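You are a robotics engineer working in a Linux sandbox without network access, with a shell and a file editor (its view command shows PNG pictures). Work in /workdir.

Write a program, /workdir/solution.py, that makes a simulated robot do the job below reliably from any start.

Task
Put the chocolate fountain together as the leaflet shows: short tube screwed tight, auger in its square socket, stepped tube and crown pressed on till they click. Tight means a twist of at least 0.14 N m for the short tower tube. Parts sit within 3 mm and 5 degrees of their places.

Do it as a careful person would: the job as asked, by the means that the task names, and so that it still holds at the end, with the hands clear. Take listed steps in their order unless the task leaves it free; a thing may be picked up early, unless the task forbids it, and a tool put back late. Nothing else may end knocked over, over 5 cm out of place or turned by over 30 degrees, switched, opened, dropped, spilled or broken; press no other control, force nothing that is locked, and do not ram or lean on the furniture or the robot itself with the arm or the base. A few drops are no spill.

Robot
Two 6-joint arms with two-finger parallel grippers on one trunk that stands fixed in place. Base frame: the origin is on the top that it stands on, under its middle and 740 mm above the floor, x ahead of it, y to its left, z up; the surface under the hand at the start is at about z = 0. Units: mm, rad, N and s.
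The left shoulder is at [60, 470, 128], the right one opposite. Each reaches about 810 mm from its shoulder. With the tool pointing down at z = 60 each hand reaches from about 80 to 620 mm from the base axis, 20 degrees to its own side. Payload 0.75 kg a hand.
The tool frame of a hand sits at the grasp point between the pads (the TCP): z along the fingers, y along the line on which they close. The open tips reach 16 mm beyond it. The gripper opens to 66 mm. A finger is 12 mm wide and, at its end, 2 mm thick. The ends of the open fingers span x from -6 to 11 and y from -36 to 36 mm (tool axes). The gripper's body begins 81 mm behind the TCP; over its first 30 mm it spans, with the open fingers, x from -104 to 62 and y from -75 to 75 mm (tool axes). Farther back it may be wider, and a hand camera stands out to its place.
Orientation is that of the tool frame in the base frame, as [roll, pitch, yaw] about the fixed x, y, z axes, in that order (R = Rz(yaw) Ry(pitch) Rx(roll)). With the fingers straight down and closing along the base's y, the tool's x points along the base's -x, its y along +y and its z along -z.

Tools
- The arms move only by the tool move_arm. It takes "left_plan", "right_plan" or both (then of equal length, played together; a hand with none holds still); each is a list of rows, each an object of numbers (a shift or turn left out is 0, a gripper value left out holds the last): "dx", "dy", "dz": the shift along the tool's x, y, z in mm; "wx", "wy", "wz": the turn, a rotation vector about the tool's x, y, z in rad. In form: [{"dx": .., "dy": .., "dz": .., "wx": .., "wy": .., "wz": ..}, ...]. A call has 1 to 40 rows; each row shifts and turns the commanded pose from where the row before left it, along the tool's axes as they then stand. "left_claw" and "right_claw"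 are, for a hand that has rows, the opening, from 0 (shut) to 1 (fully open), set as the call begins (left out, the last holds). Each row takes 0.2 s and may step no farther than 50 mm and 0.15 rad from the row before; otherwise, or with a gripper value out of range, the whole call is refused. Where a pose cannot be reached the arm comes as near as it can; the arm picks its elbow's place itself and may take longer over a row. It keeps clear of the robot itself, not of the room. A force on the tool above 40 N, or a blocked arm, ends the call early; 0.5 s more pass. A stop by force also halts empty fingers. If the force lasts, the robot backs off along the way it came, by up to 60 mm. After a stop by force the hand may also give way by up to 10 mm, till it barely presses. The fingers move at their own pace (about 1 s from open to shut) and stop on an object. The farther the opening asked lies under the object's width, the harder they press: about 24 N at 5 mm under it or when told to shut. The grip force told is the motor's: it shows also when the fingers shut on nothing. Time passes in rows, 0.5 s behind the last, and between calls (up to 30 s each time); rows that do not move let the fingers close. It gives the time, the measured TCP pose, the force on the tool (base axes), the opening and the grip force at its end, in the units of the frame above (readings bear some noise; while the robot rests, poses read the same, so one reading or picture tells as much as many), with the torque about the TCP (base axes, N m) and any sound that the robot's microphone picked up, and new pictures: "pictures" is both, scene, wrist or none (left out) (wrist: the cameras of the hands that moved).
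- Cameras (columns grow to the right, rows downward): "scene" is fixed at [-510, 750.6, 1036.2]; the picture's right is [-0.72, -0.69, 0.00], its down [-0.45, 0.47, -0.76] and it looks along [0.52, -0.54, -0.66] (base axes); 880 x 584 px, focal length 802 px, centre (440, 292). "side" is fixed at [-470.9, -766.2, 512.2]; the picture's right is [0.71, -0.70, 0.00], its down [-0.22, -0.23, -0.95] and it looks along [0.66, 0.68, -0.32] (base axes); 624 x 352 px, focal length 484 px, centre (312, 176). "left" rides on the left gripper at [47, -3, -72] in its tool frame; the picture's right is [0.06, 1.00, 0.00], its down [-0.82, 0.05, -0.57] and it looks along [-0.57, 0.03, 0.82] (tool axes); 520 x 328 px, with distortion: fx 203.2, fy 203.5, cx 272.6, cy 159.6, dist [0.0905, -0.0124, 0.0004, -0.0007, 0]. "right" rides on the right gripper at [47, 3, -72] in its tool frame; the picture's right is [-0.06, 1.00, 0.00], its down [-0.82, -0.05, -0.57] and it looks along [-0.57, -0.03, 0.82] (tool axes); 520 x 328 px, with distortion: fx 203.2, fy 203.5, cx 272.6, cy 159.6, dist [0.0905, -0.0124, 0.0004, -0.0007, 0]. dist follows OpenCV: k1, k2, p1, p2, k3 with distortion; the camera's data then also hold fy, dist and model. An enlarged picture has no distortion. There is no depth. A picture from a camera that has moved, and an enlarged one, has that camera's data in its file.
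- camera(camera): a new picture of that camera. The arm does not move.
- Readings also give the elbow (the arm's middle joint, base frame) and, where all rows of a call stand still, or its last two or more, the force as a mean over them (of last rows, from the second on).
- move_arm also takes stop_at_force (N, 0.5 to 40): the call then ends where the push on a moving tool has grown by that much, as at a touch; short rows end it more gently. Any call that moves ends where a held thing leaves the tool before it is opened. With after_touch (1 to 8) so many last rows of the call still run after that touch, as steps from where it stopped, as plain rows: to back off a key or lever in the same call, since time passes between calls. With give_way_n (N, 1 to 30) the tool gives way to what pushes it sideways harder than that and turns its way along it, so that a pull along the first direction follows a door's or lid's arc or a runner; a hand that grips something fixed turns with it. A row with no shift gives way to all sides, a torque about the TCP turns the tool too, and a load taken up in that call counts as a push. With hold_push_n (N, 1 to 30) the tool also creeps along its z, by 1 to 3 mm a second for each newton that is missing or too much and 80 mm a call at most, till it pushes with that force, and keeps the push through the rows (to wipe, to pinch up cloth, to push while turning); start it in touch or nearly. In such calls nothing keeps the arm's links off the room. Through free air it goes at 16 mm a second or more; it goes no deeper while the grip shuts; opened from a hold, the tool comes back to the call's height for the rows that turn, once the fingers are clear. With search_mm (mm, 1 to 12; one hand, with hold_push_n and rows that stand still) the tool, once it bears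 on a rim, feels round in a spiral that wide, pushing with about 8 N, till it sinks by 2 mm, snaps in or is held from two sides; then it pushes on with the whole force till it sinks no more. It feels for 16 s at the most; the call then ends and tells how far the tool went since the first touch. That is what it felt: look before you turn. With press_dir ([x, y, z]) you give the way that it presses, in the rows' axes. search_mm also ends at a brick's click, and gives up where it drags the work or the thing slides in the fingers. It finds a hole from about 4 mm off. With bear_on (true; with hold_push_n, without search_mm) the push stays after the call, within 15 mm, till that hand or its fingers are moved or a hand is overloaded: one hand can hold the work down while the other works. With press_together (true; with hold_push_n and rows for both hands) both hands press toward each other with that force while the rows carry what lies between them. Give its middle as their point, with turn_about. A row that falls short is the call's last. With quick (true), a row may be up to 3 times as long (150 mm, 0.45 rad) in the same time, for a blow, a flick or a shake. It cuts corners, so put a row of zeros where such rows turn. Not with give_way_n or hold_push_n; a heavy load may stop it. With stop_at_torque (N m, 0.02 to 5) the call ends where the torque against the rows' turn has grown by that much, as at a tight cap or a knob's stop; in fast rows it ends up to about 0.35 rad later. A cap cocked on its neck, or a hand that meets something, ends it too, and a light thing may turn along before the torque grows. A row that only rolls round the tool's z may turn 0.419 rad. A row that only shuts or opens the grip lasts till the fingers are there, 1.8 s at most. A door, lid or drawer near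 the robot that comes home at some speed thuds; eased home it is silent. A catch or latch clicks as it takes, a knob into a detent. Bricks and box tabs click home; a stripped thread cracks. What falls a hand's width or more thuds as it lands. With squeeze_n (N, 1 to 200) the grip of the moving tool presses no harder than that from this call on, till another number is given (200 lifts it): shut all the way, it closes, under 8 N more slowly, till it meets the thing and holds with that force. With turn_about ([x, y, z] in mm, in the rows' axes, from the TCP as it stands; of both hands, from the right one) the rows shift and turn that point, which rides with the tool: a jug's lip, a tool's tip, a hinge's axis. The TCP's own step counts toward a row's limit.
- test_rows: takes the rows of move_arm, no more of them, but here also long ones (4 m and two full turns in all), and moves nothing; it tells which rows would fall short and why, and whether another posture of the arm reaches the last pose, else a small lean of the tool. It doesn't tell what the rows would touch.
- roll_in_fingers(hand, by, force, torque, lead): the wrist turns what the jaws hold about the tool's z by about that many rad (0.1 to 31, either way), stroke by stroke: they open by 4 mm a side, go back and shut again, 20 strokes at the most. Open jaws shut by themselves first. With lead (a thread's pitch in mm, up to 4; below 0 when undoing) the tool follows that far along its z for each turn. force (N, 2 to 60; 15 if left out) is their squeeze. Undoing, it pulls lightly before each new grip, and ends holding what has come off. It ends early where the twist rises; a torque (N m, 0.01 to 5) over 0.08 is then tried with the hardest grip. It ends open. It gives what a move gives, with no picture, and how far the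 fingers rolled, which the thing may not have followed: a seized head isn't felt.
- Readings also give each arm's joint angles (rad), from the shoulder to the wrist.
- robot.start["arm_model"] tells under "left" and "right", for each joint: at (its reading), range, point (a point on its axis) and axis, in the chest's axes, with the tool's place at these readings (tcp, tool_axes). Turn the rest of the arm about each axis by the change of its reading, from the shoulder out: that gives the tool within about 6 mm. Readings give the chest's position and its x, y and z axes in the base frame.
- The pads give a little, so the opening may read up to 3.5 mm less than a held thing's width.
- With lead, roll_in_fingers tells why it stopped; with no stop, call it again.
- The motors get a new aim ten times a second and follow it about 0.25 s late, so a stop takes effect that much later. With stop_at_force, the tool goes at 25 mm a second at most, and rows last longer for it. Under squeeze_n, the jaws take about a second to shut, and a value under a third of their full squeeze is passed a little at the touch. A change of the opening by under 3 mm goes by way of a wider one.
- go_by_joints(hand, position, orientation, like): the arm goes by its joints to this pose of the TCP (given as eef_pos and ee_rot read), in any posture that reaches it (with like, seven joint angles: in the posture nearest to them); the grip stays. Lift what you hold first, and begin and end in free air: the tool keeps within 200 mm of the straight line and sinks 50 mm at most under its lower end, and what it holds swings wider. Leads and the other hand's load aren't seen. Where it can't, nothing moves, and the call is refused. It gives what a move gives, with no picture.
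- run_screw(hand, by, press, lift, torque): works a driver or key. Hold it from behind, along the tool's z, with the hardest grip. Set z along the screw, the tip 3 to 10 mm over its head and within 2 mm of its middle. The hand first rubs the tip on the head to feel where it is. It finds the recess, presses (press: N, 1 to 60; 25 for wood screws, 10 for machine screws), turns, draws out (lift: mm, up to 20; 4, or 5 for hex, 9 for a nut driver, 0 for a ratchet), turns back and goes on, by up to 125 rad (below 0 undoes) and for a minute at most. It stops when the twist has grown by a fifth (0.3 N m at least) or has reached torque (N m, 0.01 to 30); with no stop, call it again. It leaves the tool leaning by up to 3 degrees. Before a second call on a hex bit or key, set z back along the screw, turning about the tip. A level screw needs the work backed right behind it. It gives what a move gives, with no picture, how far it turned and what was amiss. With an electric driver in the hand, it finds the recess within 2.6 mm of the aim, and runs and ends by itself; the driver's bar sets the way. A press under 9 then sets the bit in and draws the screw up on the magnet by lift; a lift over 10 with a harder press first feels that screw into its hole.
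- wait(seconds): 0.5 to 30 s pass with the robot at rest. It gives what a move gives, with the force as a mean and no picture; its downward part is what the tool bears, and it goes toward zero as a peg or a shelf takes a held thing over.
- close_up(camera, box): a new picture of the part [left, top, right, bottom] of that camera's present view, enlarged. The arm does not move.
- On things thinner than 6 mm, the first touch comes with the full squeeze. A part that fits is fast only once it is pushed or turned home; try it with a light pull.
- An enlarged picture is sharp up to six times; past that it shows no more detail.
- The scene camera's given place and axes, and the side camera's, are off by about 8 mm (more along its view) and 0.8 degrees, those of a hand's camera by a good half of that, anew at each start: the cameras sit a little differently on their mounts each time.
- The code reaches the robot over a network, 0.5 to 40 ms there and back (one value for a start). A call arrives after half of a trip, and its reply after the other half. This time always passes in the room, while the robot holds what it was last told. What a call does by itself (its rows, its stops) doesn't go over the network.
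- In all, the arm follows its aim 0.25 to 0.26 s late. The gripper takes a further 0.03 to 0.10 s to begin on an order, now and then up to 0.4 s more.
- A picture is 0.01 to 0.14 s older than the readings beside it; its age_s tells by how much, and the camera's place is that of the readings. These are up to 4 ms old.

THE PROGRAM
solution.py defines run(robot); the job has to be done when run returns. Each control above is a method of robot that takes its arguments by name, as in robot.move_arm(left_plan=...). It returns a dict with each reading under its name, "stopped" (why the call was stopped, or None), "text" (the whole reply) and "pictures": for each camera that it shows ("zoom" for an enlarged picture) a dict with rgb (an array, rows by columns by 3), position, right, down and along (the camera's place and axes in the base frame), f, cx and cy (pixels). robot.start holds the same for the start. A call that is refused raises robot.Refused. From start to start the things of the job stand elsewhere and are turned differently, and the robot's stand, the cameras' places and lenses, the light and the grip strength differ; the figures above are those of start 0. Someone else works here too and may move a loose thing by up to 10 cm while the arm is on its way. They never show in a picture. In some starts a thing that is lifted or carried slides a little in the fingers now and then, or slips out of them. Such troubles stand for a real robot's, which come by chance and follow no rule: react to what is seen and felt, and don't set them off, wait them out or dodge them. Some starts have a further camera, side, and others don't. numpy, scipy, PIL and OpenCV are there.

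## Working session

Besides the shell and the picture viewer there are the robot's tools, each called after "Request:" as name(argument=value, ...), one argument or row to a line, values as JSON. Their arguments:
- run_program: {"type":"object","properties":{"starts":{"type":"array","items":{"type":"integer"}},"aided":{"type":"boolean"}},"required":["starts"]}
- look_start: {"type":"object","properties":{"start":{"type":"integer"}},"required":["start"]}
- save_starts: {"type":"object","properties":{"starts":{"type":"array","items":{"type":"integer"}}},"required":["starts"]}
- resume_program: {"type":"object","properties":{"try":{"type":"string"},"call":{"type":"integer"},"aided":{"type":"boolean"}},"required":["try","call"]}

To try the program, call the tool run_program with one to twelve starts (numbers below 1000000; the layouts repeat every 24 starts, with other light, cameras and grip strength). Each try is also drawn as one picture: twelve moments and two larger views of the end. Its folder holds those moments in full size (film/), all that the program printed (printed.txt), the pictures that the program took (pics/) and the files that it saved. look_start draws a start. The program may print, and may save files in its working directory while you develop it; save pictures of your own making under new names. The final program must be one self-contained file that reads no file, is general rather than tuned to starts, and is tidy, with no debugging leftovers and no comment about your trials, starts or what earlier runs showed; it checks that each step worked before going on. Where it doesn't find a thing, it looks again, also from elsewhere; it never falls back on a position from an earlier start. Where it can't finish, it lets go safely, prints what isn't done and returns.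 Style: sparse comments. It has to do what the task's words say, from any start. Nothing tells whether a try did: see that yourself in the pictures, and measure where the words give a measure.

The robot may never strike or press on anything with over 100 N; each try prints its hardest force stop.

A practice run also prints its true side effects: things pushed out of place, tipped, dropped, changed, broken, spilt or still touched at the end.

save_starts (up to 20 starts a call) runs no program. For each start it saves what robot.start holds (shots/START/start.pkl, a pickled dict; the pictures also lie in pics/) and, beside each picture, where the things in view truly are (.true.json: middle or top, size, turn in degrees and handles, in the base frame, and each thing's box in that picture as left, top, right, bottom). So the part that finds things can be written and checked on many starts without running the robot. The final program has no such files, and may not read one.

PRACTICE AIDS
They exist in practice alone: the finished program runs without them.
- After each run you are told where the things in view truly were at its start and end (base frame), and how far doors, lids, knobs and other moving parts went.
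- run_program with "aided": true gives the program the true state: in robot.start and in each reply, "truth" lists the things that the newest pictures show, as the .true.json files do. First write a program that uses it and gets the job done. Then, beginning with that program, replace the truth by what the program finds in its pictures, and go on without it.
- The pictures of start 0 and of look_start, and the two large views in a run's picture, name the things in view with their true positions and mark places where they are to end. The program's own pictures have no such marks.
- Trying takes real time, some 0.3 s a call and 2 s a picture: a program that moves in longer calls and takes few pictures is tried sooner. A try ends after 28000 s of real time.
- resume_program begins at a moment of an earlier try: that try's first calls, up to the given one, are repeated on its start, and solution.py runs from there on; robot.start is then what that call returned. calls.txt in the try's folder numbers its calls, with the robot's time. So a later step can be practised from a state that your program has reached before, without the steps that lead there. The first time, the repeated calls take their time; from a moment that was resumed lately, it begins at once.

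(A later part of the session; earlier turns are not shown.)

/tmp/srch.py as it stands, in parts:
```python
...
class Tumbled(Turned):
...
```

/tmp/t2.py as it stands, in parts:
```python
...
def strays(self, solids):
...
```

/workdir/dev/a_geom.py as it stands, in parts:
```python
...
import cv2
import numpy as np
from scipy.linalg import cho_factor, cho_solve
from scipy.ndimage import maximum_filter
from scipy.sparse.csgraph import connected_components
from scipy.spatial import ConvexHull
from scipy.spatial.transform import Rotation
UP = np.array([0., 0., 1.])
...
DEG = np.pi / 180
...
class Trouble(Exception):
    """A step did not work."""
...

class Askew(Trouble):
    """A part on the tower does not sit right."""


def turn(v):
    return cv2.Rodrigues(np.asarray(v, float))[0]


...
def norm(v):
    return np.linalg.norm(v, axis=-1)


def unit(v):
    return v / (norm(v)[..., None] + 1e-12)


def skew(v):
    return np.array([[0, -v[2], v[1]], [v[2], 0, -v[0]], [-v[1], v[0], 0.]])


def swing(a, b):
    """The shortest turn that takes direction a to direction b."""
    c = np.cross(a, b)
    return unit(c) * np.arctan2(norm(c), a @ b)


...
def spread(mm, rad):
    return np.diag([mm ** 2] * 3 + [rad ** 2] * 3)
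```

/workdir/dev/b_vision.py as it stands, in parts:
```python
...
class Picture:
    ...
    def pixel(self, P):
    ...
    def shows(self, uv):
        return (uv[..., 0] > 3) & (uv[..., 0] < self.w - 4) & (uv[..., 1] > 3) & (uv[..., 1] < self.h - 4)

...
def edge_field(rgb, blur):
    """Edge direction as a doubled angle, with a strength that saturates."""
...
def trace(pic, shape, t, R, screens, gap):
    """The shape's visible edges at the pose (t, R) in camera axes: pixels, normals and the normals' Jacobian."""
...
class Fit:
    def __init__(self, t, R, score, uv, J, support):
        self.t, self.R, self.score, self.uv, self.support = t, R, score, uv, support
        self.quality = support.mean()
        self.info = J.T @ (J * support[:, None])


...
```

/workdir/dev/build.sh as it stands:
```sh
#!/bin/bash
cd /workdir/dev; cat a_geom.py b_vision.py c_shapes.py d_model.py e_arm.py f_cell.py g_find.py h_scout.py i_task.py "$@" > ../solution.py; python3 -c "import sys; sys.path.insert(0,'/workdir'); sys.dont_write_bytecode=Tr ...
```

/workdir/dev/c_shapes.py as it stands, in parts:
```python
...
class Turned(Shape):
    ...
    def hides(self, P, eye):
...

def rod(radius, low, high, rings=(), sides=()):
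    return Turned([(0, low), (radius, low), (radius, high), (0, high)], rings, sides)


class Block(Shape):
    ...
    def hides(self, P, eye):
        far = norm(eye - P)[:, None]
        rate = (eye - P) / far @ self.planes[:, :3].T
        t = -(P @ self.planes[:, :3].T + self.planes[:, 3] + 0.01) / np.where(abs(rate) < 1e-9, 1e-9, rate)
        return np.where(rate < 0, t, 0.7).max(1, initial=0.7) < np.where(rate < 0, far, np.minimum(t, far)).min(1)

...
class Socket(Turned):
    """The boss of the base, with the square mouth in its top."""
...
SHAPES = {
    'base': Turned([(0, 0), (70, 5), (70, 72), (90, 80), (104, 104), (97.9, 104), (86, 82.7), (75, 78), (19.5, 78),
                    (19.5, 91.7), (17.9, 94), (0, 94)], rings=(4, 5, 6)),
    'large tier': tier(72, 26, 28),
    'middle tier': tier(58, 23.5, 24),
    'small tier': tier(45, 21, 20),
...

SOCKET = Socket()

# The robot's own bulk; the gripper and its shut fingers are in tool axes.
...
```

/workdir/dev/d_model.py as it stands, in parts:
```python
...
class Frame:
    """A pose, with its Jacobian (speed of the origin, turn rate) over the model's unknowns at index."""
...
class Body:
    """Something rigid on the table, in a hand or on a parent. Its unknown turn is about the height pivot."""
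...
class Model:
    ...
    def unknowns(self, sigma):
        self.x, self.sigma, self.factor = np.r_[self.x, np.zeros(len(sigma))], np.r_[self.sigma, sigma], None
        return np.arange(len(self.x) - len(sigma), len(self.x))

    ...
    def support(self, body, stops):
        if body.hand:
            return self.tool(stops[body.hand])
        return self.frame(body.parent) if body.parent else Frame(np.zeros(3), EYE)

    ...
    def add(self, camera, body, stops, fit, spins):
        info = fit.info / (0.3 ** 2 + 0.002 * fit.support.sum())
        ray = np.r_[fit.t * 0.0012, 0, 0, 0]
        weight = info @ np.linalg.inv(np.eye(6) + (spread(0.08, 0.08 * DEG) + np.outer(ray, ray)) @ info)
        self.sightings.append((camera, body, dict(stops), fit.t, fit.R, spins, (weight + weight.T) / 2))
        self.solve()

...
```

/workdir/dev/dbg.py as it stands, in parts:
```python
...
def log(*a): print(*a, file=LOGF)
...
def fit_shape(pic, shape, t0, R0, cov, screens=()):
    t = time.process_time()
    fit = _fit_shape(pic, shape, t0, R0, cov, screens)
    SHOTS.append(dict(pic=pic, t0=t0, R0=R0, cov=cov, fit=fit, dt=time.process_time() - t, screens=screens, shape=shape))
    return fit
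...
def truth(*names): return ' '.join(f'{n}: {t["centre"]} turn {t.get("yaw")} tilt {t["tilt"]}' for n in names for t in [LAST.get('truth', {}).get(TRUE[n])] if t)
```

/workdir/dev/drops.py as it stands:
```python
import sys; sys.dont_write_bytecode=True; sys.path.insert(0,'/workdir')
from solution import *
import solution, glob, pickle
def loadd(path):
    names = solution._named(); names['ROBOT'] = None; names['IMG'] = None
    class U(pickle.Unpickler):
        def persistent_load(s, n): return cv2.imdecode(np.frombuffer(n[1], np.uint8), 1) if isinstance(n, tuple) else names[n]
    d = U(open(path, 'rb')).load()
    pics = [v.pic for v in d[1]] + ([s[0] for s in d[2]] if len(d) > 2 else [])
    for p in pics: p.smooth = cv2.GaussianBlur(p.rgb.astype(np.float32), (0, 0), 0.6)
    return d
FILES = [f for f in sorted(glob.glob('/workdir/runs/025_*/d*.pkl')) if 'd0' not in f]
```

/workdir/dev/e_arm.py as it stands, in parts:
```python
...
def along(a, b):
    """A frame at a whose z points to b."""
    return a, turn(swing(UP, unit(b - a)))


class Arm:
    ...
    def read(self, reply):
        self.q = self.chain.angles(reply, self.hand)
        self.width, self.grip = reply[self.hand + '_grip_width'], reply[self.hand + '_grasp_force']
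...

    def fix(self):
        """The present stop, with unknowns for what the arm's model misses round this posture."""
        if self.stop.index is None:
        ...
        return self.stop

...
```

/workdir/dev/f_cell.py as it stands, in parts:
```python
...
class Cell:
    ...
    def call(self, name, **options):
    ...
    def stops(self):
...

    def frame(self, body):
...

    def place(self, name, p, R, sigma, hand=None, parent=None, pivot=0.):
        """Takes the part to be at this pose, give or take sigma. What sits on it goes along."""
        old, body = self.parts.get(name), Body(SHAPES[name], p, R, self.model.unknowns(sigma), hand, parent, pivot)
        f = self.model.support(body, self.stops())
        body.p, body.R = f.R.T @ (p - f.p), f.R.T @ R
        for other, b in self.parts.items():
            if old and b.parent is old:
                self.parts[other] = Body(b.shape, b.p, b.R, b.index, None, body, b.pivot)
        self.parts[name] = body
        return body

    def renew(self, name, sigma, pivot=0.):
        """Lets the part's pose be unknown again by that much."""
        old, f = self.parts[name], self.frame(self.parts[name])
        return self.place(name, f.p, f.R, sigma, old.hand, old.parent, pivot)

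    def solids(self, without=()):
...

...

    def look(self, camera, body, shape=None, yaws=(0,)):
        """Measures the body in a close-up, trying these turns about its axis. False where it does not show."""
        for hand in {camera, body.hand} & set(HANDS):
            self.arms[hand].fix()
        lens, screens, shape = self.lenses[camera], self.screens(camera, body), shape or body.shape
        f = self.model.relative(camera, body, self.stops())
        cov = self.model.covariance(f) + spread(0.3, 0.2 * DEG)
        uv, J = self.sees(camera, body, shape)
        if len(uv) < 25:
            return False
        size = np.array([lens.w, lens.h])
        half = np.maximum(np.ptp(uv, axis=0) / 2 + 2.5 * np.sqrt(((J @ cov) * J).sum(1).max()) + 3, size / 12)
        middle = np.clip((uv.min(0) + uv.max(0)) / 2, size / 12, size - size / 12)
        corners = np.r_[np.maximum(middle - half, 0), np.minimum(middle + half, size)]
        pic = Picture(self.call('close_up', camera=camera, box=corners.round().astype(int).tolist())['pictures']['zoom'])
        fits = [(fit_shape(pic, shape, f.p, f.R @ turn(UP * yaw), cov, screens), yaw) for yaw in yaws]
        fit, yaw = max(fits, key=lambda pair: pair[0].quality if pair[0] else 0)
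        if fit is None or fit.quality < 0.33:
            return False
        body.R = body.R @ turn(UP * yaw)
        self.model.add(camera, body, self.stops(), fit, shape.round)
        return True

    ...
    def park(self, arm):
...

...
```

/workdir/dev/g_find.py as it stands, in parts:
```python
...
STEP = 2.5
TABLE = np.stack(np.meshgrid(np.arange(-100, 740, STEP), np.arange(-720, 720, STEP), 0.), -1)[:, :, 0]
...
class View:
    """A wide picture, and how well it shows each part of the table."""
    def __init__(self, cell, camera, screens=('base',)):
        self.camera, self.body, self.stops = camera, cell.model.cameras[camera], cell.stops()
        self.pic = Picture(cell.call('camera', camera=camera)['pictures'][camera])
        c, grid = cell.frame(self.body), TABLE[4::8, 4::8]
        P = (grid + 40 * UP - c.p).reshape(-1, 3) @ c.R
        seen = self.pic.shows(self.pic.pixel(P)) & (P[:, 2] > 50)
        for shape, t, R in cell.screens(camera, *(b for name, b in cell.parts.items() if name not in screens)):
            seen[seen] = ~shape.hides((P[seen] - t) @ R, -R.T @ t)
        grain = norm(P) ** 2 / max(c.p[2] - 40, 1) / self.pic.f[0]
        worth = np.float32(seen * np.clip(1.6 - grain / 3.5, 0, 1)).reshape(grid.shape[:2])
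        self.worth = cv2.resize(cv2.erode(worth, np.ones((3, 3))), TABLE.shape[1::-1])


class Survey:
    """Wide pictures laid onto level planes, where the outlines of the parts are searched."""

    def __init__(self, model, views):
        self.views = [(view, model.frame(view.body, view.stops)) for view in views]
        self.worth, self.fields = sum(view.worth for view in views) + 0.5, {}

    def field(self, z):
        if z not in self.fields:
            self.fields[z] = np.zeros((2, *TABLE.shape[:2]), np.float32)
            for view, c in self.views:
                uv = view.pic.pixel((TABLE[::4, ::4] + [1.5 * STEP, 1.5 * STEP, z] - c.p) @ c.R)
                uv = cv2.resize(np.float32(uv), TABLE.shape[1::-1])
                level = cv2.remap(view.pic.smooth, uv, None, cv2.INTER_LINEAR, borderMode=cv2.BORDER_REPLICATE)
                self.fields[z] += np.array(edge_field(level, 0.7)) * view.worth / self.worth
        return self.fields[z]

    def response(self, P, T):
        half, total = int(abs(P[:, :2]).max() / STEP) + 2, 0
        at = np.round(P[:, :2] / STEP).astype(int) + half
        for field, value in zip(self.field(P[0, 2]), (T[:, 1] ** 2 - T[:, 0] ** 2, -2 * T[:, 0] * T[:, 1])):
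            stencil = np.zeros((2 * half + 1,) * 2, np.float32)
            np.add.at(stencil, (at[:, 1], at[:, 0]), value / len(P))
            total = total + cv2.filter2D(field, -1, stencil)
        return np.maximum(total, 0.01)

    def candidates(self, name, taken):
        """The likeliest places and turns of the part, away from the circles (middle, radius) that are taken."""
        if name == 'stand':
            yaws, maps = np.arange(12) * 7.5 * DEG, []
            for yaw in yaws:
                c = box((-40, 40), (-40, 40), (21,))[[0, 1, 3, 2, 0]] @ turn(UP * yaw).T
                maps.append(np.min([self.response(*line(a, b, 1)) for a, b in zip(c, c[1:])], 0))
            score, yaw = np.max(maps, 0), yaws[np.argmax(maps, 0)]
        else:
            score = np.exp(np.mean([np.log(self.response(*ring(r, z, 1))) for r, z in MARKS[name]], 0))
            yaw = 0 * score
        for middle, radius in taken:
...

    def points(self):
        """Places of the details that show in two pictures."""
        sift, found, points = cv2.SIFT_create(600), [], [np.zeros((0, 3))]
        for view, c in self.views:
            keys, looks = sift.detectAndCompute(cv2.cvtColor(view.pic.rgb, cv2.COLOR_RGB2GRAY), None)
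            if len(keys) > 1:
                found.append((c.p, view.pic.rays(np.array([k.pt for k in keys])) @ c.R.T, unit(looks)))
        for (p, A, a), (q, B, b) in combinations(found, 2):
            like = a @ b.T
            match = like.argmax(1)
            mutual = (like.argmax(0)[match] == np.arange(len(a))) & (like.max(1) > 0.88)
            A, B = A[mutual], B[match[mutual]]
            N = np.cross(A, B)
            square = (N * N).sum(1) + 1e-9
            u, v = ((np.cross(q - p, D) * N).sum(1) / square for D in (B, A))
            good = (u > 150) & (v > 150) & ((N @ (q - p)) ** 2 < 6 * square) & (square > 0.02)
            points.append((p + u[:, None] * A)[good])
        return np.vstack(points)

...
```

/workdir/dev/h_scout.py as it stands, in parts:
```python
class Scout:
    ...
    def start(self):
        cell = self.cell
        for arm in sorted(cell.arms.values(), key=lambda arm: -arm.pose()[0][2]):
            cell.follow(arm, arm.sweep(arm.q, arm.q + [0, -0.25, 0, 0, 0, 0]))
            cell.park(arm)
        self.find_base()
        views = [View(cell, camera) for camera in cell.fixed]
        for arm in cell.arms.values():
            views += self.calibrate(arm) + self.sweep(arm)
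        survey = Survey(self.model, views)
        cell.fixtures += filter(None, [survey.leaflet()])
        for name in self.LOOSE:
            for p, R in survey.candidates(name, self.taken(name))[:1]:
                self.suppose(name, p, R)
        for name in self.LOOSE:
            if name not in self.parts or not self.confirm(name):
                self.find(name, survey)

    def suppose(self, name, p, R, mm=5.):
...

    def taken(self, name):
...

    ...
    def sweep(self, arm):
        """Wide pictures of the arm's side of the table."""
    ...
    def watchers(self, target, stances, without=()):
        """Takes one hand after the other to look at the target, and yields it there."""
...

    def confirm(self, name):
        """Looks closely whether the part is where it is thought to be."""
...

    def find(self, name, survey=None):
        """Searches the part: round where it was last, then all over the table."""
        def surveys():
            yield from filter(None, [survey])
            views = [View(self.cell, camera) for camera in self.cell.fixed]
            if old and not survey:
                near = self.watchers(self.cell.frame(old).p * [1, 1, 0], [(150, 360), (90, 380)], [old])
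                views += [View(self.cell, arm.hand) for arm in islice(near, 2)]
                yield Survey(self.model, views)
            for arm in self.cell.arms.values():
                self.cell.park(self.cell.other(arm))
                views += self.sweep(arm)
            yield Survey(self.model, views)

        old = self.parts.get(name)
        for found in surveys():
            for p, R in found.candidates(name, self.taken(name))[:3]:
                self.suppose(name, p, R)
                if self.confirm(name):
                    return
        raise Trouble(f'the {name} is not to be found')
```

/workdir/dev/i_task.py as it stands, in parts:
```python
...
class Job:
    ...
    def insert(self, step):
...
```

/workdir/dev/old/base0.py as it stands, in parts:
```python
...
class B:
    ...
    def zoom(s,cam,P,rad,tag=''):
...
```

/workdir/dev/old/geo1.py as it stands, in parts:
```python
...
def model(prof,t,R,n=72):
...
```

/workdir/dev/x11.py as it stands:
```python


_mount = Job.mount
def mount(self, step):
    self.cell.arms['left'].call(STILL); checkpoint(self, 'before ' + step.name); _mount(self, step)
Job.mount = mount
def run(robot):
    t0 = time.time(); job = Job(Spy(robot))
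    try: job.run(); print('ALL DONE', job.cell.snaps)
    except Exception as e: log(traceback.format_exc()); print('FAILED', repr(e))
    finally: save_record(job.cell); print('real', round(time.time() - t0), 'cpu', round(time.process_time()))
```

View /tmp/m.png

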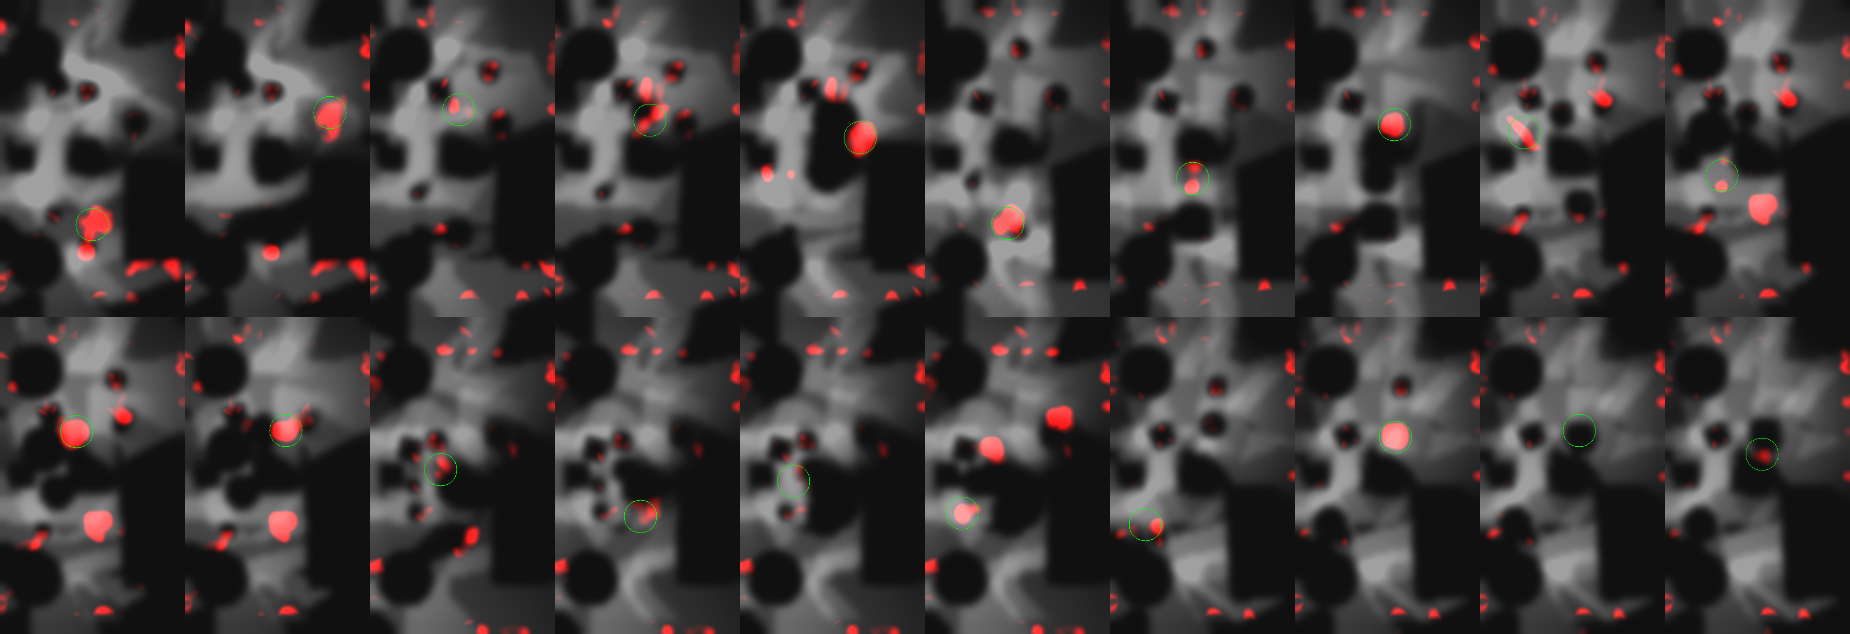

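```bash
cd /workdir/runs; grep -h "left the tool" */log.txt | cut -c1-220 | head -12; echo; for r in 022_start3 022_start6 022_start7 022_start10; do grep -h "=====\|claw': 0.0" $r/log.txt | grep -A1 "=====" | grep -v '^--' | sed 's/.* w /w /' | cut -c1-70 | paste - - ; done | head -30; grep -h HEARD */log.txt | sort | uniq -c
```

```text
    > 281 move_arm {} stopped in row 7 (left hand): the held thing left the tool; the commanded pose is now the measured one w 0.0 65.8
  m281 t=420 left 21 -> [374.9 217.7 175.8] err [  71.1  210.8 -153.9] rot 30.0 F [1.4 0.6 3.6] w 0.0 stopped in row 7 (left hand): the held thing left the tool; the commanded pose is now the measured one
TROUBLE Trouble('the left arm was stopped: stopped in row 7 (left hand): the held thing left the tool; the commanded pose is now the measured one') large tier: [317.0, 263.0, 21.0] turn -85.0 tilt 0 base: [300.0, 0.0, 52
    > 137 move_arm {} stopped in row 7 (left hand): the held thing left the tool; the commanded pose is now the measured one w 0.0 65.9
  m137 t=224 left 6 -> [304.2  47.7 226.3] err [-0.6 -0.2 -0.2] rot 0.2 F [-4.3  7.3 -4.8] w 0.0 stopped in row 7 (left hand): the held thing left the tool; the commanded pose is now the measured one
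    > 236 move_arm {} heard: thud | stopped in row 22 (left hand): the held thing left the tool; the commanded pose is now the measured one w 0.0 65.5
  m236 t=380 left 21 -> [305.2  -9.9 363.4] err [10.  35.5 34.1] rot 9.8 F [  9.7 -11.2   6.1] w 0.0 stopped in row 22 (left hand): the held thing left the tool; the commanded pose is now the measured one
TROUBLE Trouble('the left arm was stopped: stopped in row 22 (left hand): the held thing left the tool; the commanded pose is now the measured one') large tier: [394.0, 71.0, 28.0] turn 50.0 tilt 174 base: [300.0, -50.0,
<run_path>.Trouble: the left arm was stopped: stopped in row 22 (left hand): the held thing left the tool; the commanded pose is now the measured one
    > 135 move_arm {} stopped in row 4 (left hand): the held thing left the tool; the commanded pose is now the measured one w 0.0 66.0
  m135 t=227 left 3 -> [357.4 219.1  82.3] err [-0.3  1.9 -4.4] rot 0.9 F [-1.6  0.2  0.4] w 0.0 stopped in row 4 (left hand): the held thing left the tool; the commanded pose is now the measured one
    > 252 move_arm {} stopped in row 4 (left hand): the held thing left the tool; the commanded pose is now the measured one w 0.0 65.8

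===== short tube right 25 [170.64  80.38]	w 65.9 48.8
===== auger left 35 [-119.21  -45.49]	w 10.1 65.5
===== large tier left 58 [ 28.57 -15.46]	w 49.5 65.5
===== stepped tube left 35 [-105.1   -60.45]	w 38.6 65.5
===== middle tier right 40 [-25.05  50.38]	w 65.9 44.9
===== small tier left 25 [-75.76 -60.51]	w 40.6 65.9
===== crown left 25 [-165.77  -75.46]	w 51.5 65.9
===== short tube left 0 [-62.91 -62.79]	w 48.0 66.0
===== auger right 35 [ 2.29 63.02]	w 65.7 10.2
===== large tier left 58 [ 55.76 -17.73]	w 50.8 65.7
===== stepped tube left 35 [-94.7  -62.72]	w 39.1 65.7
===== middle tier right 40 [-13.21  32.89]	w 66.0 45.0
===== small tier right 25 [-88.19  62.97]	w 66.0 40.6
===== crown left 25 [161.1  -62.65]	w 53.0 65.7
===== short tube right 0 [78.26 62.89]	w 66.1 47.9
===== auger right 35 [30.96 62.89]	w 66.1 10.4
===== large tier left 58 [ 86.96 -18.09]	w 49.9 66.1
===== stepped tube right 35 [77.64 62.76]	w 65.9 39.2
===== middle tier right 40 [-26.93  32.77]	w 65.9 44.8
===== small tier right 25 [-86.63  62.72]	w 65.9 40.9
===== crown left 25 [ 42.52 -63.06]	w 51.5 65.9
===== short tube right 0 [77.32 62.49]	w 65.9 48.4
===== auger right 35 [53.14 62.56]	w 65.9 10.5
===== large tier left 58 [ 54.62 -17.66]	w 50.7 65.5
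===== stepped tube right 35 [103.28  62.47]	w 65.9 38.6
===== middle tier right 40 [-14.18  32.5 ]	w 65.9 45.6
===== small tier right 25 [-74.47  62.49]	w 65.9 41.3
===== crown left 25 [ 84.88 -62.71]	w 51.9 65.9
     44    HEARD 'pop'
      1    HEARD 'pop, pop'
      2    HEARD 'pop, snap'
     56    HEARD 'snap'
      8    HEARD 'snap, pop'
      2    HEARD 'snap, snap'
     16    HEARD 'thud'
      4    HEARD 'thud, thud'
```

```bash
cd /workdir/dev; python3 - <<'E'
import re
def sub(f, a, b, n=1):
    s = open(f).read(); assert s.count(a) >= 1, (f, a); open(f, 'w').write(s.replace(a, b) if n == 0 else s.replace(a, b, n))
sub('a_geom.py', "import numpy as np\n", "import numpy as np\nfrom numpy.lib.stride_tricks import sliding_window_view\n")
sub('a_geom.py', '''class Askew(Trouble):''', '''class Hidden(Trouble):
    """A part in the fingers cannot be made out."""


class Askew(Trouble):''')
open('b_vision.py', 'a').write('''

def refit(pic, shape, t, R, screens, side, deep):
    """Fits the shape near a pose whose middle is unsure by so much across the view and along it."""
    middle = R[:, 2] * shape.height / 2
    cov, lever = spread(side, 0.07), np.eye(6)
    cov[:3, :3] += np.outer(*[deep * unit(t + middle)] * 2)
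    lever[:3, 3:] = skew(middle)
    return fit_shape(pic, shape, t, R, lever @ cov @ lever.T, screens)


def outlines(shape, depth, gap):
    """The shape at all its turns on a camera's axis: its axes, and its edges' places and doubled normals as complex
    numbers."""
    for tilt in np.arange(3, 180, 6) * DEG:
        for roll in np.arange(1 if shape.round else 3) * 120 * DEG:
            R = turn([tilt, 0, 0]) @ turn(UP * roll)
            t = depth * UP - R[:, 2] * shape.height / 2
            P, T = shape.edges(-R.T @ t, gap)
            P, T = P @ R.T + t, T @ R.T
            at = (P[:, 0] + 1j * P[:, 1]) / P[:, 2]
            normal = -np.exp(2j * np.angle(T[:, 0] + 1j * T[:, 1] - at * T[:, 2]))
            for spin in np.linspace(0, 2 * np.pi, int(60 * np.sin(tilt)) + 3, endpoint=False):
                yield turn(UP * spin) @ R, at * np.exp(1j * spin), normal * np.exp(2j * spin)


def rough_poses(pic, shape, ray, depths, reach, count=30, mm=2.):
    """The poses in camera axes, at any turn and within reach of the ray, whose edges match the picture best."""
    axes, middle, f = turn(swing(UP, unit(ray))), UP * shape.height / 2, np.mean(depths) / mm
    size, reach = int(1.2 * norm(shape.skin - middle).max() * f / min(depths)) + 2, int(reach / mm)
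    span = np.arange(-2 * (size + reach), 2 * (size + reach) + 2) / 2 - 0.25
    uv = pic.pixel(np.stack(np.meshgrid(span, span, f), -1)[:, :, 0] @ axes.T)
    level = cv2.remap(pic.smooth, np.float32(uv), None, cv2.INTER_LINEAR, borderMode=cv2.BORDER_REPLICATE)
    tint = np.log(level + 20) - np.log(level + 20).mean(2, keepdims=True)
    field = (np.dstack(edge_field(400 * tint, 1.2)) + 0.5 * np.dstack(edge_field(level, 1.2))) * pic.shows(uv)[..., None]
    field = cv2.resize(cv2.GaussianBlur(field, (0, 0), 0.9), None, fx=.5, fy=.5, interpolation=cv2.INTER_AREA)
    windows, found, poses = sliding_window_view(field.view(np.complex64)[..., 0], (2 * reach + 1,) * 2), [], []
    for depth in depths:
        for R, at, normal in outlines(shape, depth, 2 * mm):
            rows, columns = (np.round(a * f).astype(int) + size for a in (at.imag, at.real))
            match = (np.complex64(normal.conj()) @ windows[rows, columns].reshape(len(at), -1)).real / len(at) ** 0.6
            y, x = divmod(match.argmax(), 2 * reach + 1)
            found.append((match.max(), np.array([x - reach, y - reach, f]), depth, R))
    for _, ray, depth, R in sorted(found, key=lambda pose: -pose[0])[:1500]:
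        view = axes @ turn(swing(UP, unit(ray)))
        c, R = depth * view[:, 2], view @ R
        if len(poses) < count and all(norm((c - c2) * [1, 1, .2]) > 10 or R[:, 2] @ R2[:, 2] < .97 for c2, R2 in poses):
            poses.append((c, R))
    return [(c - R @ middle, R) for c, R in poses]
''')
sub('b_vision.py', "        self.quality = support.mean()\n", "        self.quality, self.merit = support.mean(), (support - 0.2).sum()\n")
sub('c_shapes.py', '''def rod(radius''', '''class Tumbled(Turned):
    """A solid of revolution as it shows from any side. Rings that are seen edge-on count by their length in view."""

    def edges(self, eye, gap):
        P, T = super().edges(eye, gap / 3)
        keep = np.diff(np.cumsum(norm(np.cross(unit(P - eye), T))) // 3, prepend=0) > 0
        return P[keep], T[keep]


def rod(radius''')
sub('c_shapes.py', '''SOCKET = Socket()
''', '''TUMBLED = {
    **{name: Tumbled(shape.section, shape.rings, range(4)) for name, shape in SHAPES.items() if 'tier' in name},
    'crown': Tumbled(SHAPES['crown'].section, (0, 2, 3, 4, 5, 6, 8), (0, 1, 2)),
    'short tube': Tumbled(SHAPES['short tube'].section, (0, 1, 2, 3, 5, 8, 9), (0, 2)),
    'stepped tube': Tumbled(SHAPES['stepped tube'].section, (0, 2, 3, 4, 5, 6, 8, 9, 10), (0, 2, 4, 6)),
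    'auger': SHAPES['auger'],
}
SOCKET = Socket()
''')
sub('c_shapes.py', "}\n\nTUMBLED", "}\nTUMBLED")
# cell
sub('f_cell.py', '''    def place(self, name, p, R, sigma, hand=None, parent=None, pivot=0.):
        """Takes the part to be at this pose, give or take sigma. What sits on it goes along."""
        old, body = self.parts.get(name), Body(SHAPES[name], p, R, self.model.unknowns(sigma), hand, parent, pivot)
''', '''    def place(self, name, p, R, sigma, hand=None, parent=None, pivot=0., shape=None):
        """Takes the part to be at this pose, give or take sigma. What sits on it goes along."""
        old = self.parts.get(name)
        body = Body(shape or SHAPES[name], p, R, self.model.unknowns(sigma), hand, parent, pivot)
''')
sub('f_cell.py', "old.hand, old.parent, pivot)", "old.hand, old.parent, pivot, old.shape)")
sub('f_cell.py', '''        size = np.array([lens.w, lens.h])
        half = np.maximum(np.ptp(uv, axis=0) / 2 + 2.5 * np.sqrt(((J @ cov) * J).sum(1).max()) + 3, size / 12)
        middle = np.clip((uv.min(0) + uv.max(0)) / 2, size / 12, size - size / 12)
        corners = np.r_[np.maximum(middle - half, 0), np.minimum(middle + half, size)]
        pic = Picture(self.call('close_up', camera=camera, box=corners.round().astype(int).tolist())['pictures']['zoom'])
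''', '''        margin = 2.5 * np.sqrt(((J @ cov) * J).sum(1).max()) + 3
        pic = self.zoom(camera, (uv.min(0) + uv.max(0)) / 2, np.ptp(uv, axis=0) / 2 + margin)
''')
sub('f_cell.py', "        lens, screens, shape = self.lenses[camera], self.screens(camera, body), shape or body.shape", "        screens, shape = self.screens(camera, body), shape or body.shape")
sub('f_cell.py', '''    def look(self''', '''    def zoom(self, camera, middle, half):
        size = np.array([self.lenses[camera].w, self.lenses[camera].h])
        middle, half = np.clip(middle, size / 12, size - size / 12), np.maximum(half, size / 12)
        corners = np.r_[np.maximum(middle - half, 0), np.minimum(middle + half, size)]
        return Picture(self.call('close_up', camera=camera, box=corners.round().astype(int).tolist())['pictures']['zoom'])

    def look(self''')
# survey
sub('g_find.py', '''        self.worth = cv2.resize(cv2.erode(worth, np.ones((3, 3))), TABLE.shape[1::-1])

''', '''        self.worth = cv2.resize(cv2.erode(worth, np.ones((3, 3))), TABLE.shape[1::-1])

    def edges(self, c, z):
        """The picture's edges, as the camera at c lays them onto the level z."""
        uv = self.pic.pixel((TABLE[::4, ::4] + [1.5 * STEP, 1.5 * STEP, z] - c.p) @ c.R)
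        uv = cv2.resize(np.float32(uv), TABLE.shape[1::-1])
        level = cv2.remap(self.pic.smooth, uv, None, cv2.INTER_LINEAR, borderMode=cv2.BORDER_REPLICATE)
        return np.array(edge_field(level, 0.7))


class Shot:
    """A hand camera's close-up of a place."""

    def __init__(self, cell, arm, target, radius):
        arm.fix()
        self.camera, self.stops, self.screens = arm.hand, cell.stops(), cell.screens(arm.hand)
        self.at, self.target, lens = cell.frame(cell.model.cameras[arm.hand]), target, cell.lenses[arm.hand]
        self.ray = (target - self.at.p) @ self.at.R
        self.pic = cell.zoom(arm.hand, lens.pixel(self.ray), lens.f * radius / self.ray[2])

    def search(self, shape, low, high, reach):
        """The best fits of the shape, with its middle between two heights."""
        far, near = norm(self.ray) * (self.at.p[2] - np.array([low, high])) / (self.at.p - self.target)[2]
        depths = np.geomspace(near, far, int(np.log(far / near) / 0.07) + 2)
        poses = rough_poses(self.pic, shape, self.ray, depths, reach)
        fits, best = filter(None, (refit(self.pic, shape, t, R, self.screens, 2, 12) for t, R in poses)), []
        for fit in sorted(fits, key=lambda fit: -fit.merit):
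            if fit.quality > 0.3 and all(norm(fit.t - other.t) > 5 for other in best):
                best.append(fit)
        return best[:5]

    def pose(self, fit):
        return self.at.p + self.at.R @ fit.t, self.at.R @ fit.R

    def check(self, shape, p, R):
        """The fit of the shape near this pose in the base frame, if it is good."""
        fit = refit(self.pic, shape, (p - self.at.p) @ self.at.R, self.at.R.T @ R, self.screens, 4, 4)
        return fit if fit and fit.quality > 0.3 else None


def recognise(shots, shape, low, high, reach):
    """The fits, shot by shot, of the one pose on which two shots or more agree best; None if there is none."""
    options = []
    for shot in shots:
        for fit in shot.search(shape, low, high, reach):
            fits = {other: fit if other is shot else other.check(shape, *shot.pose(fit)) for other in shots}
            merits = sorted((fit.merit for fit in fits.values() if fit), reverse=True)
            log('   hyp', (shot.pose(fit)[0] + shot.pose(fit)[1][:, 2] * shape.height / 2).round(), round(np.degrees(np.arccos(shot.pose(fit)[1][2, 2]))), [f and (round(f.merit), round(f.quality, 2)) for f in fits.values()])
            if len(merits) > 1 and merits[0] > 30 and merits[1] > 18:
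                options.append((sum(merits), {other: fit for other, fit in fits.items() if fit}))
    return max(options, key=lambda option: option[0])[1] if options else None

''')
sub('g_find.py', '''            self.fields[z] = np.zeros((2, *TABLE.shape[:2]), np.float32)
            for view, c in self.views:
                uv = view.pic.pixel((TABLE[::4, ::4] + [1.5 * STEP, 1.5 * STEP, z] - c.p) @ c.R)
                uv = cv2.resize(np.float32(uv), TABLE.shape[1::-1])
                level = cv2.remap(view.pic.smooth, uv, None, cv2.INTER_LINEAR, borderMode=cv2.BORDER_REPLICATE)
                self.fields[z] += np.array(edge_field(level, 0.7)) * view.worth / self.worth
''', '''            self.fields[z] = sum(view.edges(c, z) * view.worth for view, c in self.views) / self.worth
''')
sub('g_find.py', '''    def points(self):''', '''    def strays(self, solids, near):
        """Places where the table shows edges that run several ways and belong to nothing known, likeliest first."""
        def blur(a, cells=7):
            return cv2.GaussianBlur(a, (0, 0), cells)

        total, weight, grid = 0, 0.3, TABLE[2::4, 2::4] + 10 * UP
        for view, c in self.views:
            hidden = np.any([shape.hides((grid.reshape(-1, 3) - p) @ R, (c.p - p) @ R) for shape, p, R in solids], 0)
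            free = cv2.erode(np.float32(~hidden).reshape(grid.shape[:2]), np.ones((3, 3)))
            worth, field = view.worth * cv2.resize(free, TABLE.shape[1::-1]), view.edges(c, 10)
            field *= (np.hypot(*field) > 0.3) * worth
            total, weight = total + blur(np.hypot(*field)) - np.hypot(*map(blur, field)), weight + blur(worth)
        heat = blur(total / weight, 10) / (1 + (norm((TABLE - near)[..., :2]) / 300) ** 2)
        i, j = np.nonzero(heat == maximum_filter(heat, 41))
        return TABLE[i, j][np.argsort(-heat[i, j])]

    def points(self):''')
s = open('h_scout.py').read(); a = s.index("    def find(self")
open('h_scout.py', 'w').write(s[:a].replace("""            if name not in self.parts or not self.confirm(name):
                self.find(name, survey)
""", """            if not (name in self.parts and self.confirm(name) or self.find(name, survey)):
                raise Trouble(f'the {name} is not to be found')
""") + '''    def overview(self):
        views = [View(self.cell, camera) for camera in self.cell.fixed]
        for arm in self.cell.arms.values():
            self.cell.park(self.cell.other(arm))
            views += self.sweep(arm)
        return Survey(self.model, views)

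    def find(self, name, survey=None):
        """Searches a standing part: round where it was last, then all over the table."""
        def surveys():
            if survey:
                yield survey
            elif old:
                views = [View(self.cell, camera) for camera in self.cell.fixed]
                near = self.watchers(self.cell.frame(old).p * [1, 1, 0], [(150, 360), (90, 380)], [old])
                yield Survey(self.model, views + [View(self.cell, arm.hand) for arm in islice(near, 2)])
            yield self.overview()

        old = self.parts.get(name)
        for found in surveys():
            for p, R in found.candidates(name, self.taken(name))[:3]:
                self.suppose(name, p, R)
                if self.confirm(name):
                    return True
        self.parts.pop(name, None)
        return False

    def inspect(self, name, target, rise, reach):
        """Looks from several sides for the part, however it lies, with its middle round the target."""
        cell, shape = self.cell, TUMBLED[name]
        self.parts.pop(name, None)
        radius = reach + norm(shape.skin - UP * shape.height / 2).max()
        stances = [(170, 330), (120, 330), (80, 300)] if reach > 50 else [(170, 280), (120, 300), (80, 300)]
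        around = [body for body in self.parts.values() if target[2] > 80]
        shots = [Shot(cell, arm, target, radius) for arm in islice(self.watchers(target, stances, around), 3)]
        fits = recognise(shots, shape, target[2] - rise, target[2] + rise, reach)
        if fits:
            shot = max(fits, key=lambda shot: fits[shot].merit)
            p, R = shot.pose(fits[shot])
            body = cell.place(name, p, R, [8, 8, 8, .1, .1, .1], shape=shape if R[2, 2] < 0.8 else None)
            for shot, fit in fits.items():
                self.model.add(shot.camera, body, shot.stops, fit, shape.round)
        return bool(fits)

    def seek(self, name, near):
        """Searches a part that has fallen: in the basin, and wherever the table shows something unknown."""
        def places():
            if norm((near - basin)[:2]) < 180:
                yield basin, 55
            for p in *self.overview().strays(self.cell.solids(), near)[:3], near * [1, 1, 0]:
                yield p + 35 * UP, 22
            yield basin, 55

        self.parts.pop(name, None)
        basin = self.cell.frame(self.parts['base']).at(145)
        for target, rise in places():
            log('SEEK', name, target, truth(name))
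            if self.inspect(name, target, rise, 65):
                if self.inspect(name, self.cell.frame(self.parts[name]).at(SHAPES[name].height / 2), 5, 24):
                    return True
        return False
''')
E
cat > /tmp/t3.py <<'E'
import sys; sys.path.insert(0,'/workdir/dev')
from drops import *
import time
solution.log = lambda *a: print(*a) if V else None
V = sys.argv[1] == 'v'
for i in map(int, sys.argv[2:]):
    job, views, shots, name, tr, at = loadd(FILES[i]); S = []
    for pic, p, R, screens, c in shots:
        s = Shot.__new__(Shot); s.pic, s.at, s.target, s.ray = pic, Frame(p, R), c, (c - p) @ R
        s.screens = [q for q in screens if not (isinstance(q[0], Turned) and len(q[0].section) == 4 and tuple(q[0].section[3]) == (0, 60))]; S.append(s)
    if len(S) < 2: continue
    other = {'large tier': 'middle tier', 'middle tier': 'small tier', 'small tier': 'crown', 'crown': 'short tube', 'short tube': 'stepped tube', 'stepped tube': 'short tube', 'auger': 'stepped tube'}
    for n in (name, other[name]):
        t0 = time.time(); shape = TUMBLED[n]
        fits = recognise(S, shape, *((90, 160) if c[2] > 80 else (13, 57)), 45)
        msg = f'{i} {name} as {n} tilt {tr["tilt"]} {time.time() - t0:.0f}s '
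        for s, f in (fits or {}).items():
            p, R = s.pose(f); msg += f'| e{norm(p + R[:, 2] * shape.height / 2 - tr["centre"]):.0f} t{np.degrees(np.arccos(R[2, 2])):.0f} m{f.merit:.0f} q{f.quality:.2f} '
        print(msg, flush=True)
    if tr['centre'][2] < 80: print('     strays', [round(float(norm((p - tr['centre'])[:2]))) for p in Survey(job.model, views).strays(job.cell.solids(), at)[:4]])
E
./build.sh dbg.py x11.py; export OMP_NUM_THREADS=1 OPENBLAS_NUM_THREADS=1; (python3 /tmp/t3.py q 0 1 4 5 6 9 10 11 12 > /tmp/o1.txt 2>&1 &); timeout 570 python3 /tmp/t3.py q 13 14 17 18 19 20 21 22 25; cat /tmp/o1.txt
```

```text
13 auger as auger tilt 90 33s | e2 t89 m137 q0.65 | e2 t90 m132 q0.62 
13 auger as stepped tube tilt 90 15s 
     strays [7, 384, 193, 408]
14 stepped tube as stepped tube tilt 94 17s | e2 t94 m86 q0.56 | e2 t94 m63 q0.57 
14 stepped tube as short tube tilt 94 15s 
     strays [219, 42, 62, 460]
17 short tube as short tube tilt 90 17s | e5 t89 m62 q0.54 | e6 t90 m72 q0.58 
17 short tube as stepped tube tilt 90 18s 
     strays [38, 331, 541, 196]
18 large tier as large tier tilt 59 12s | e5 t59 m68 q0.56 | e5 t59 m24 q0.36 
18 large tier as middle tier tilt 59 11s 
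     strays [44, 122, 441, 539]
19 stepped tube as stepped tube tilt 0 14s | e5 t0 m97 q0.62 | e5 t0 m76 q0.53 
19 stepped tube as short tube tilt 0 12s 
     strays [46, 114, 452, 601]
20 crown as crown tilt 0 16s | e4 t1 m126 q0.68 | e4 t0 m114 q0.63 
20 crown as short tube tilt 0 17s 
     strays [325, 10, 622, 287]
21 large tier as large tier tilt 27 15s | e2 t27 m48 q0.56 | e2 t27 m64 q0.56 
21 large tier as middle tier tilt 27 17s 
22 stepped tube as stepped tube tilt 94 16s | e4 t94 m51 q0.51 | e3 t94 m34 q0.37 
22 stepped tube as short tube tilt 94 14s 
     strays [54, 192, 497, 613]
25 crown as crown tilt 75 11s | e2 t75 m80 q0.60 | e2 t75 m48 q0.50 
25 crown as short tube tilt 75 16s 
     strays [14, 362, 252, 520]
0 large tier as large tier tilt 180 13s | e4 t180 m61 q0.64 | e4 t179 m64 q0.65 
0 large tier as middle tier tilt 180 13s 
     strays [22, 123, 274, 410]
1 stepped tube as stepped tube tilt 0 15s | e6 t0 m77 q0.53 | e5 t0 m96 q0.62 
1 stepped tube as short tube tilt 0 16s 
4 short tube as short tube tilt 90 17s | e4 t87 m35 q0.39 | e3 t90 m73 q0.58 
4 short tube as stepped tube tilt 90 21s 
     strays [19, 179, 197, 540]
5 auger as auger tilt 90 32s | e5 t90 m127 q0.60 | e5 t91 m131 q0.59 
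5 auger as stepped tube tilt 90 15s 
     strays [50, 141, 500, 408]
6 large tier as large tier tilt 8 16s | e4 t8 m84 q0.60 | e4 t8 m91 q0.63 
6 large tier as middle tier tilt 8 16s | e28 t6 m47 q0.43 | e24 t8 m62 q0.49 
9 large tier as large tier tilt 171 12s | e7 t170 m43 q0.52 | e8 t169 m50 q0.55 
9 large tier as middle tier tilt 171 12s 
     strays [38, 287, 238, 208]
10 stepped tube as stepped tube tilt 94 18s | e3 t93 m55 q0.48 | e3 t94 m50 q0.54 
10 stepped tube as short tube tilt 94 19s 
     strays [33, 289, 415, 575]
11 middle tier as middle tier tilt 13 15s | e3 t12 m74 q0.67 | e3 t12 m77 q0.63 
11 middle tier as small tier tilt 13 13s | e12 t12 m25 q0.38 | e18 t16 m34 q0.39 
12 small tier as small tier tilt 0 13s | e3 t0 m108 q0.71 | e4 t0 m110 q0.70 
12 small tier as crown tilt 0 14s | e4 t178 m46 q0.42 | e5 t176 m46 q0.41 
```

```bash
cd /workdir/dev; python3 - <<'E'
def sub(f, a, b, n=1):
    s = open(f).read(); assert s.count(a) >= 1, (f, a); open(f, 'w').write(s.replace(a, b) if n == 0 else s.replace(a, b, n))
sub('b_vision.py', "        self.quality, self.merit = support.mean(), (support - 0.2).sum()\n", "        self.quality = support.mean()\n")
s = open('g_find.py').read(); a = s.index("class Shot:"); b = s.index("class Survey:")
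open('g_find.py', 'w').write(s[:a] + '''class Shot:
    """A hand camera's close-up of a place, in which a shape is searched at any turn."""

    def __init__(self, cell, arm, target, radius):
        arm.fix()
        self.camera, self.stops, self.screens = arm.hand, cell.stops(), cell.screens(arm.hand)
        self.at, self.target, lens = cell.frame(cell.model.cameras[arm.hand]), target, cell.lenses[arm.hand]
        self.ray = (target - self.at.p) @ self.at.R
        self.pic = cell.zoom(arm.hand, lens.pixel(self.ray), lens.f * radius / self.ray[2])
        self.known = KDTree(np.vstack([trace(self.pic, *screen, self.screens, 3)[0] for screen in self.screens]))

    def merit(self, fit):
        """How much of the picture the fit explains that known things do not."""
        if fit is None or fit.quality < 0.3:
            return 0
        return (fit.support - 0.2) @ (self.known.query(fit.uv)[0] > 3 * self.pic.f[0] / self.ray[2])

    def search(self, shape, rise, reach):
        """The best fits of the shape, with its middle within that rise and reach of the target."""
        spare = rise / (self.at.p - self.target)[2]
        depths = norm(self.ray) * np.geomspace(1 - spare, 1 + spare, int(spare / 0.035) + 2)
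        poses, best = rough_poses(self.pic, shape, self.ray, depths, reach), []
        fits = [refit(self.pic, shape, t, R, self.screens, 2, 12) for t, R in poses]
        for fit in sorted(fits, key=self.merit, reverse=True):
            if self.merit(fit) > 20 and all(norm(fit.t - other.t) > 5 for other in best):
                best.append(fit)
        return best[:5]

    def pose(self, fit):
        return self.at.p + self.at.R @ fit.t, self.at.R @ fit.R

    def check(self, shape, p, R):
        return refit(self.pic, shape, (p - self.at.p) @ self.at.R, self.at.R.T @ R, self.screens, 4, 4)


def recognise(shots, shape, rise, reach):
    """The shots and their fits, best first, of the pose on which two or more agree best; none if there is none."""
    options = [[]]
    for shot in shots:
        for fit in shot.search(shape, rise, reach):
            fits = [(other, fit if other is shot else other.check(shape, *shot.pose(fit))) for other in shots]
            log('   hyp', (shot.pose(fit)[0] + shot.pose(fit)[1][:, 2] * shape.height / 2).round(), round(np.degrees(np.arccos(shot.pose(fit)[1][2, 2]))), [f and (round(o.merit(f)), round(float(f.quality), 2)) for o, f in fits])
            fits = sorted((pair for pair in fits if Shot.merit(*pair) > 15), key=lambda pair: -Shot.merit(*pair))
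            if len(fits) > 1:
                options.append(fits)
    best = max(options, key=lambda fits: sum(Shot.merit(*pair) for pair in fits))
    return best if sum(Shot.merit(*pair) for pair in best) > 55 else []


''' + s[b:])
sub('a_geom.py', "import ConvexHull", "import ConvexHull, KDTree")
sub('h_scout.py', '''        fits = recognise(shots, shape, target[2] - rise, target[2] + rise, reach)
        if fits:
            shot = max(fits, key=lambda shot: fits[shot].merit)
            p, R = shot.pose(fits[shot])
''', '''        fits = recognise(shots, shape, rise, reach)
        if fits:
            p, R = Shot.pose(*fits[0])
''')
sub('h_scout.py', "fits.items():", "fits:")
s = open('/tmp/t3.py').read()
s = s.replace("        t0 = time.time(); shape", """        for s in S:
            if n != name and fits: p, R = Shot.pose(*fits[0]); s.screens.append((SHAPES[name], (p + [1.5, -1, 0] - s.at.p) @ s.at.R, s.at.R.T @ R))
            s.known = KDTree(np.vstack([trace(s.pic, *q, s.screens, 3)[0] for q in s.screens]))
        t0 = time.time(); shape""").replace("*((90, 160) if c[2] > 80 else (13, 57))", "30").replace("(fits or {}).items()", "fits").replace("f.merit", "s.merit(f)")
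s = s[:s.index("    if tr['centre'][2] < 80")]
open('/tmp/t3.py', 'w').write(s)
E
./build.sh dbg.py x11.py; export OMP_NUM_THREADS=1 OPENBLAS_NUM_THREADS=1; (python3 /tmp/t3.py q 1 4 6 9 11 12 > /tmp/o1.txt 2>&1 &); timeout 570 python3 /tmp/t3.py q 17 18 21 22 25 0; cat /tmp/o1.txt
```

```text
17 short tube as short tube tilt 90 18s | e6 t90 m65 q0.58 | e5 t89 m61 q0.53 
17 short tube as stepped tube tilt 90 18s 
18 large tier as large tier tilt 59 17s | e5 t59 m67 q0.57 | e5 t59 m21 q0.37 
18 large tier as middle tier tilt 59 13s 
21 large tier as large tier tilt 27 17s | e2 t27 m29 q0.56 | e2 t27 m29 q0.55 
21 large tier as middle tier tilt 27 17s 
22 stepped tube as stepped tube tilt 94 17s | e4 t94 m51 q0.51 | e3 t94 m35 q0.37 
22 stepped tube as short tube tilt 94 16s 
25 crown as crown tilt 75 13s | e2 t75 m77 q0.60 | e2 t75 m47 q0.50 
25 crown as short tube tilt 75 22s 
0 large tier as large tier tilt 180 17s | e3 t179 m61 q0.65 | e4 t180 m60 q0.65 
0 large tier as middle tier tilt 180 16s 
1 stepped tube as stepped tube tilt 0 15s | e5 t0 m88 q0.62 | e6 t0 m70 q0.53 
1 stepped tube as short tube tilt 0 15s 
4 short tube as short tube tilt 90 23s | e3 t90 m73 q0.58 | e2 t90 m35 q0.39 
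4 short tube as stepped tube tilt 90 21s 
6 large tier as large tier tilt 8 18s | e4 t8 m80 q0.63 | e4 t8 m80 q0.60 
6 large tier as middle tier tilt 8 15s 
9 large tier as large tier tilt 171 12s | e8 t169 m48 q0.55 | e6 t171 m42 q0.53 
9 large tier as middle tier tilt 171 13s 
11 middle tier as middle tier tilt 13 16s | e3 t12 m39 q0.67 | e3 t12 m34 q0.63 
11 middle tier as small tier tilt 13 18s 
12 small tier as small tier tilt 0 19s | e4 t0 m109 q0.69 | e3 t0 m107 q0.71 
```

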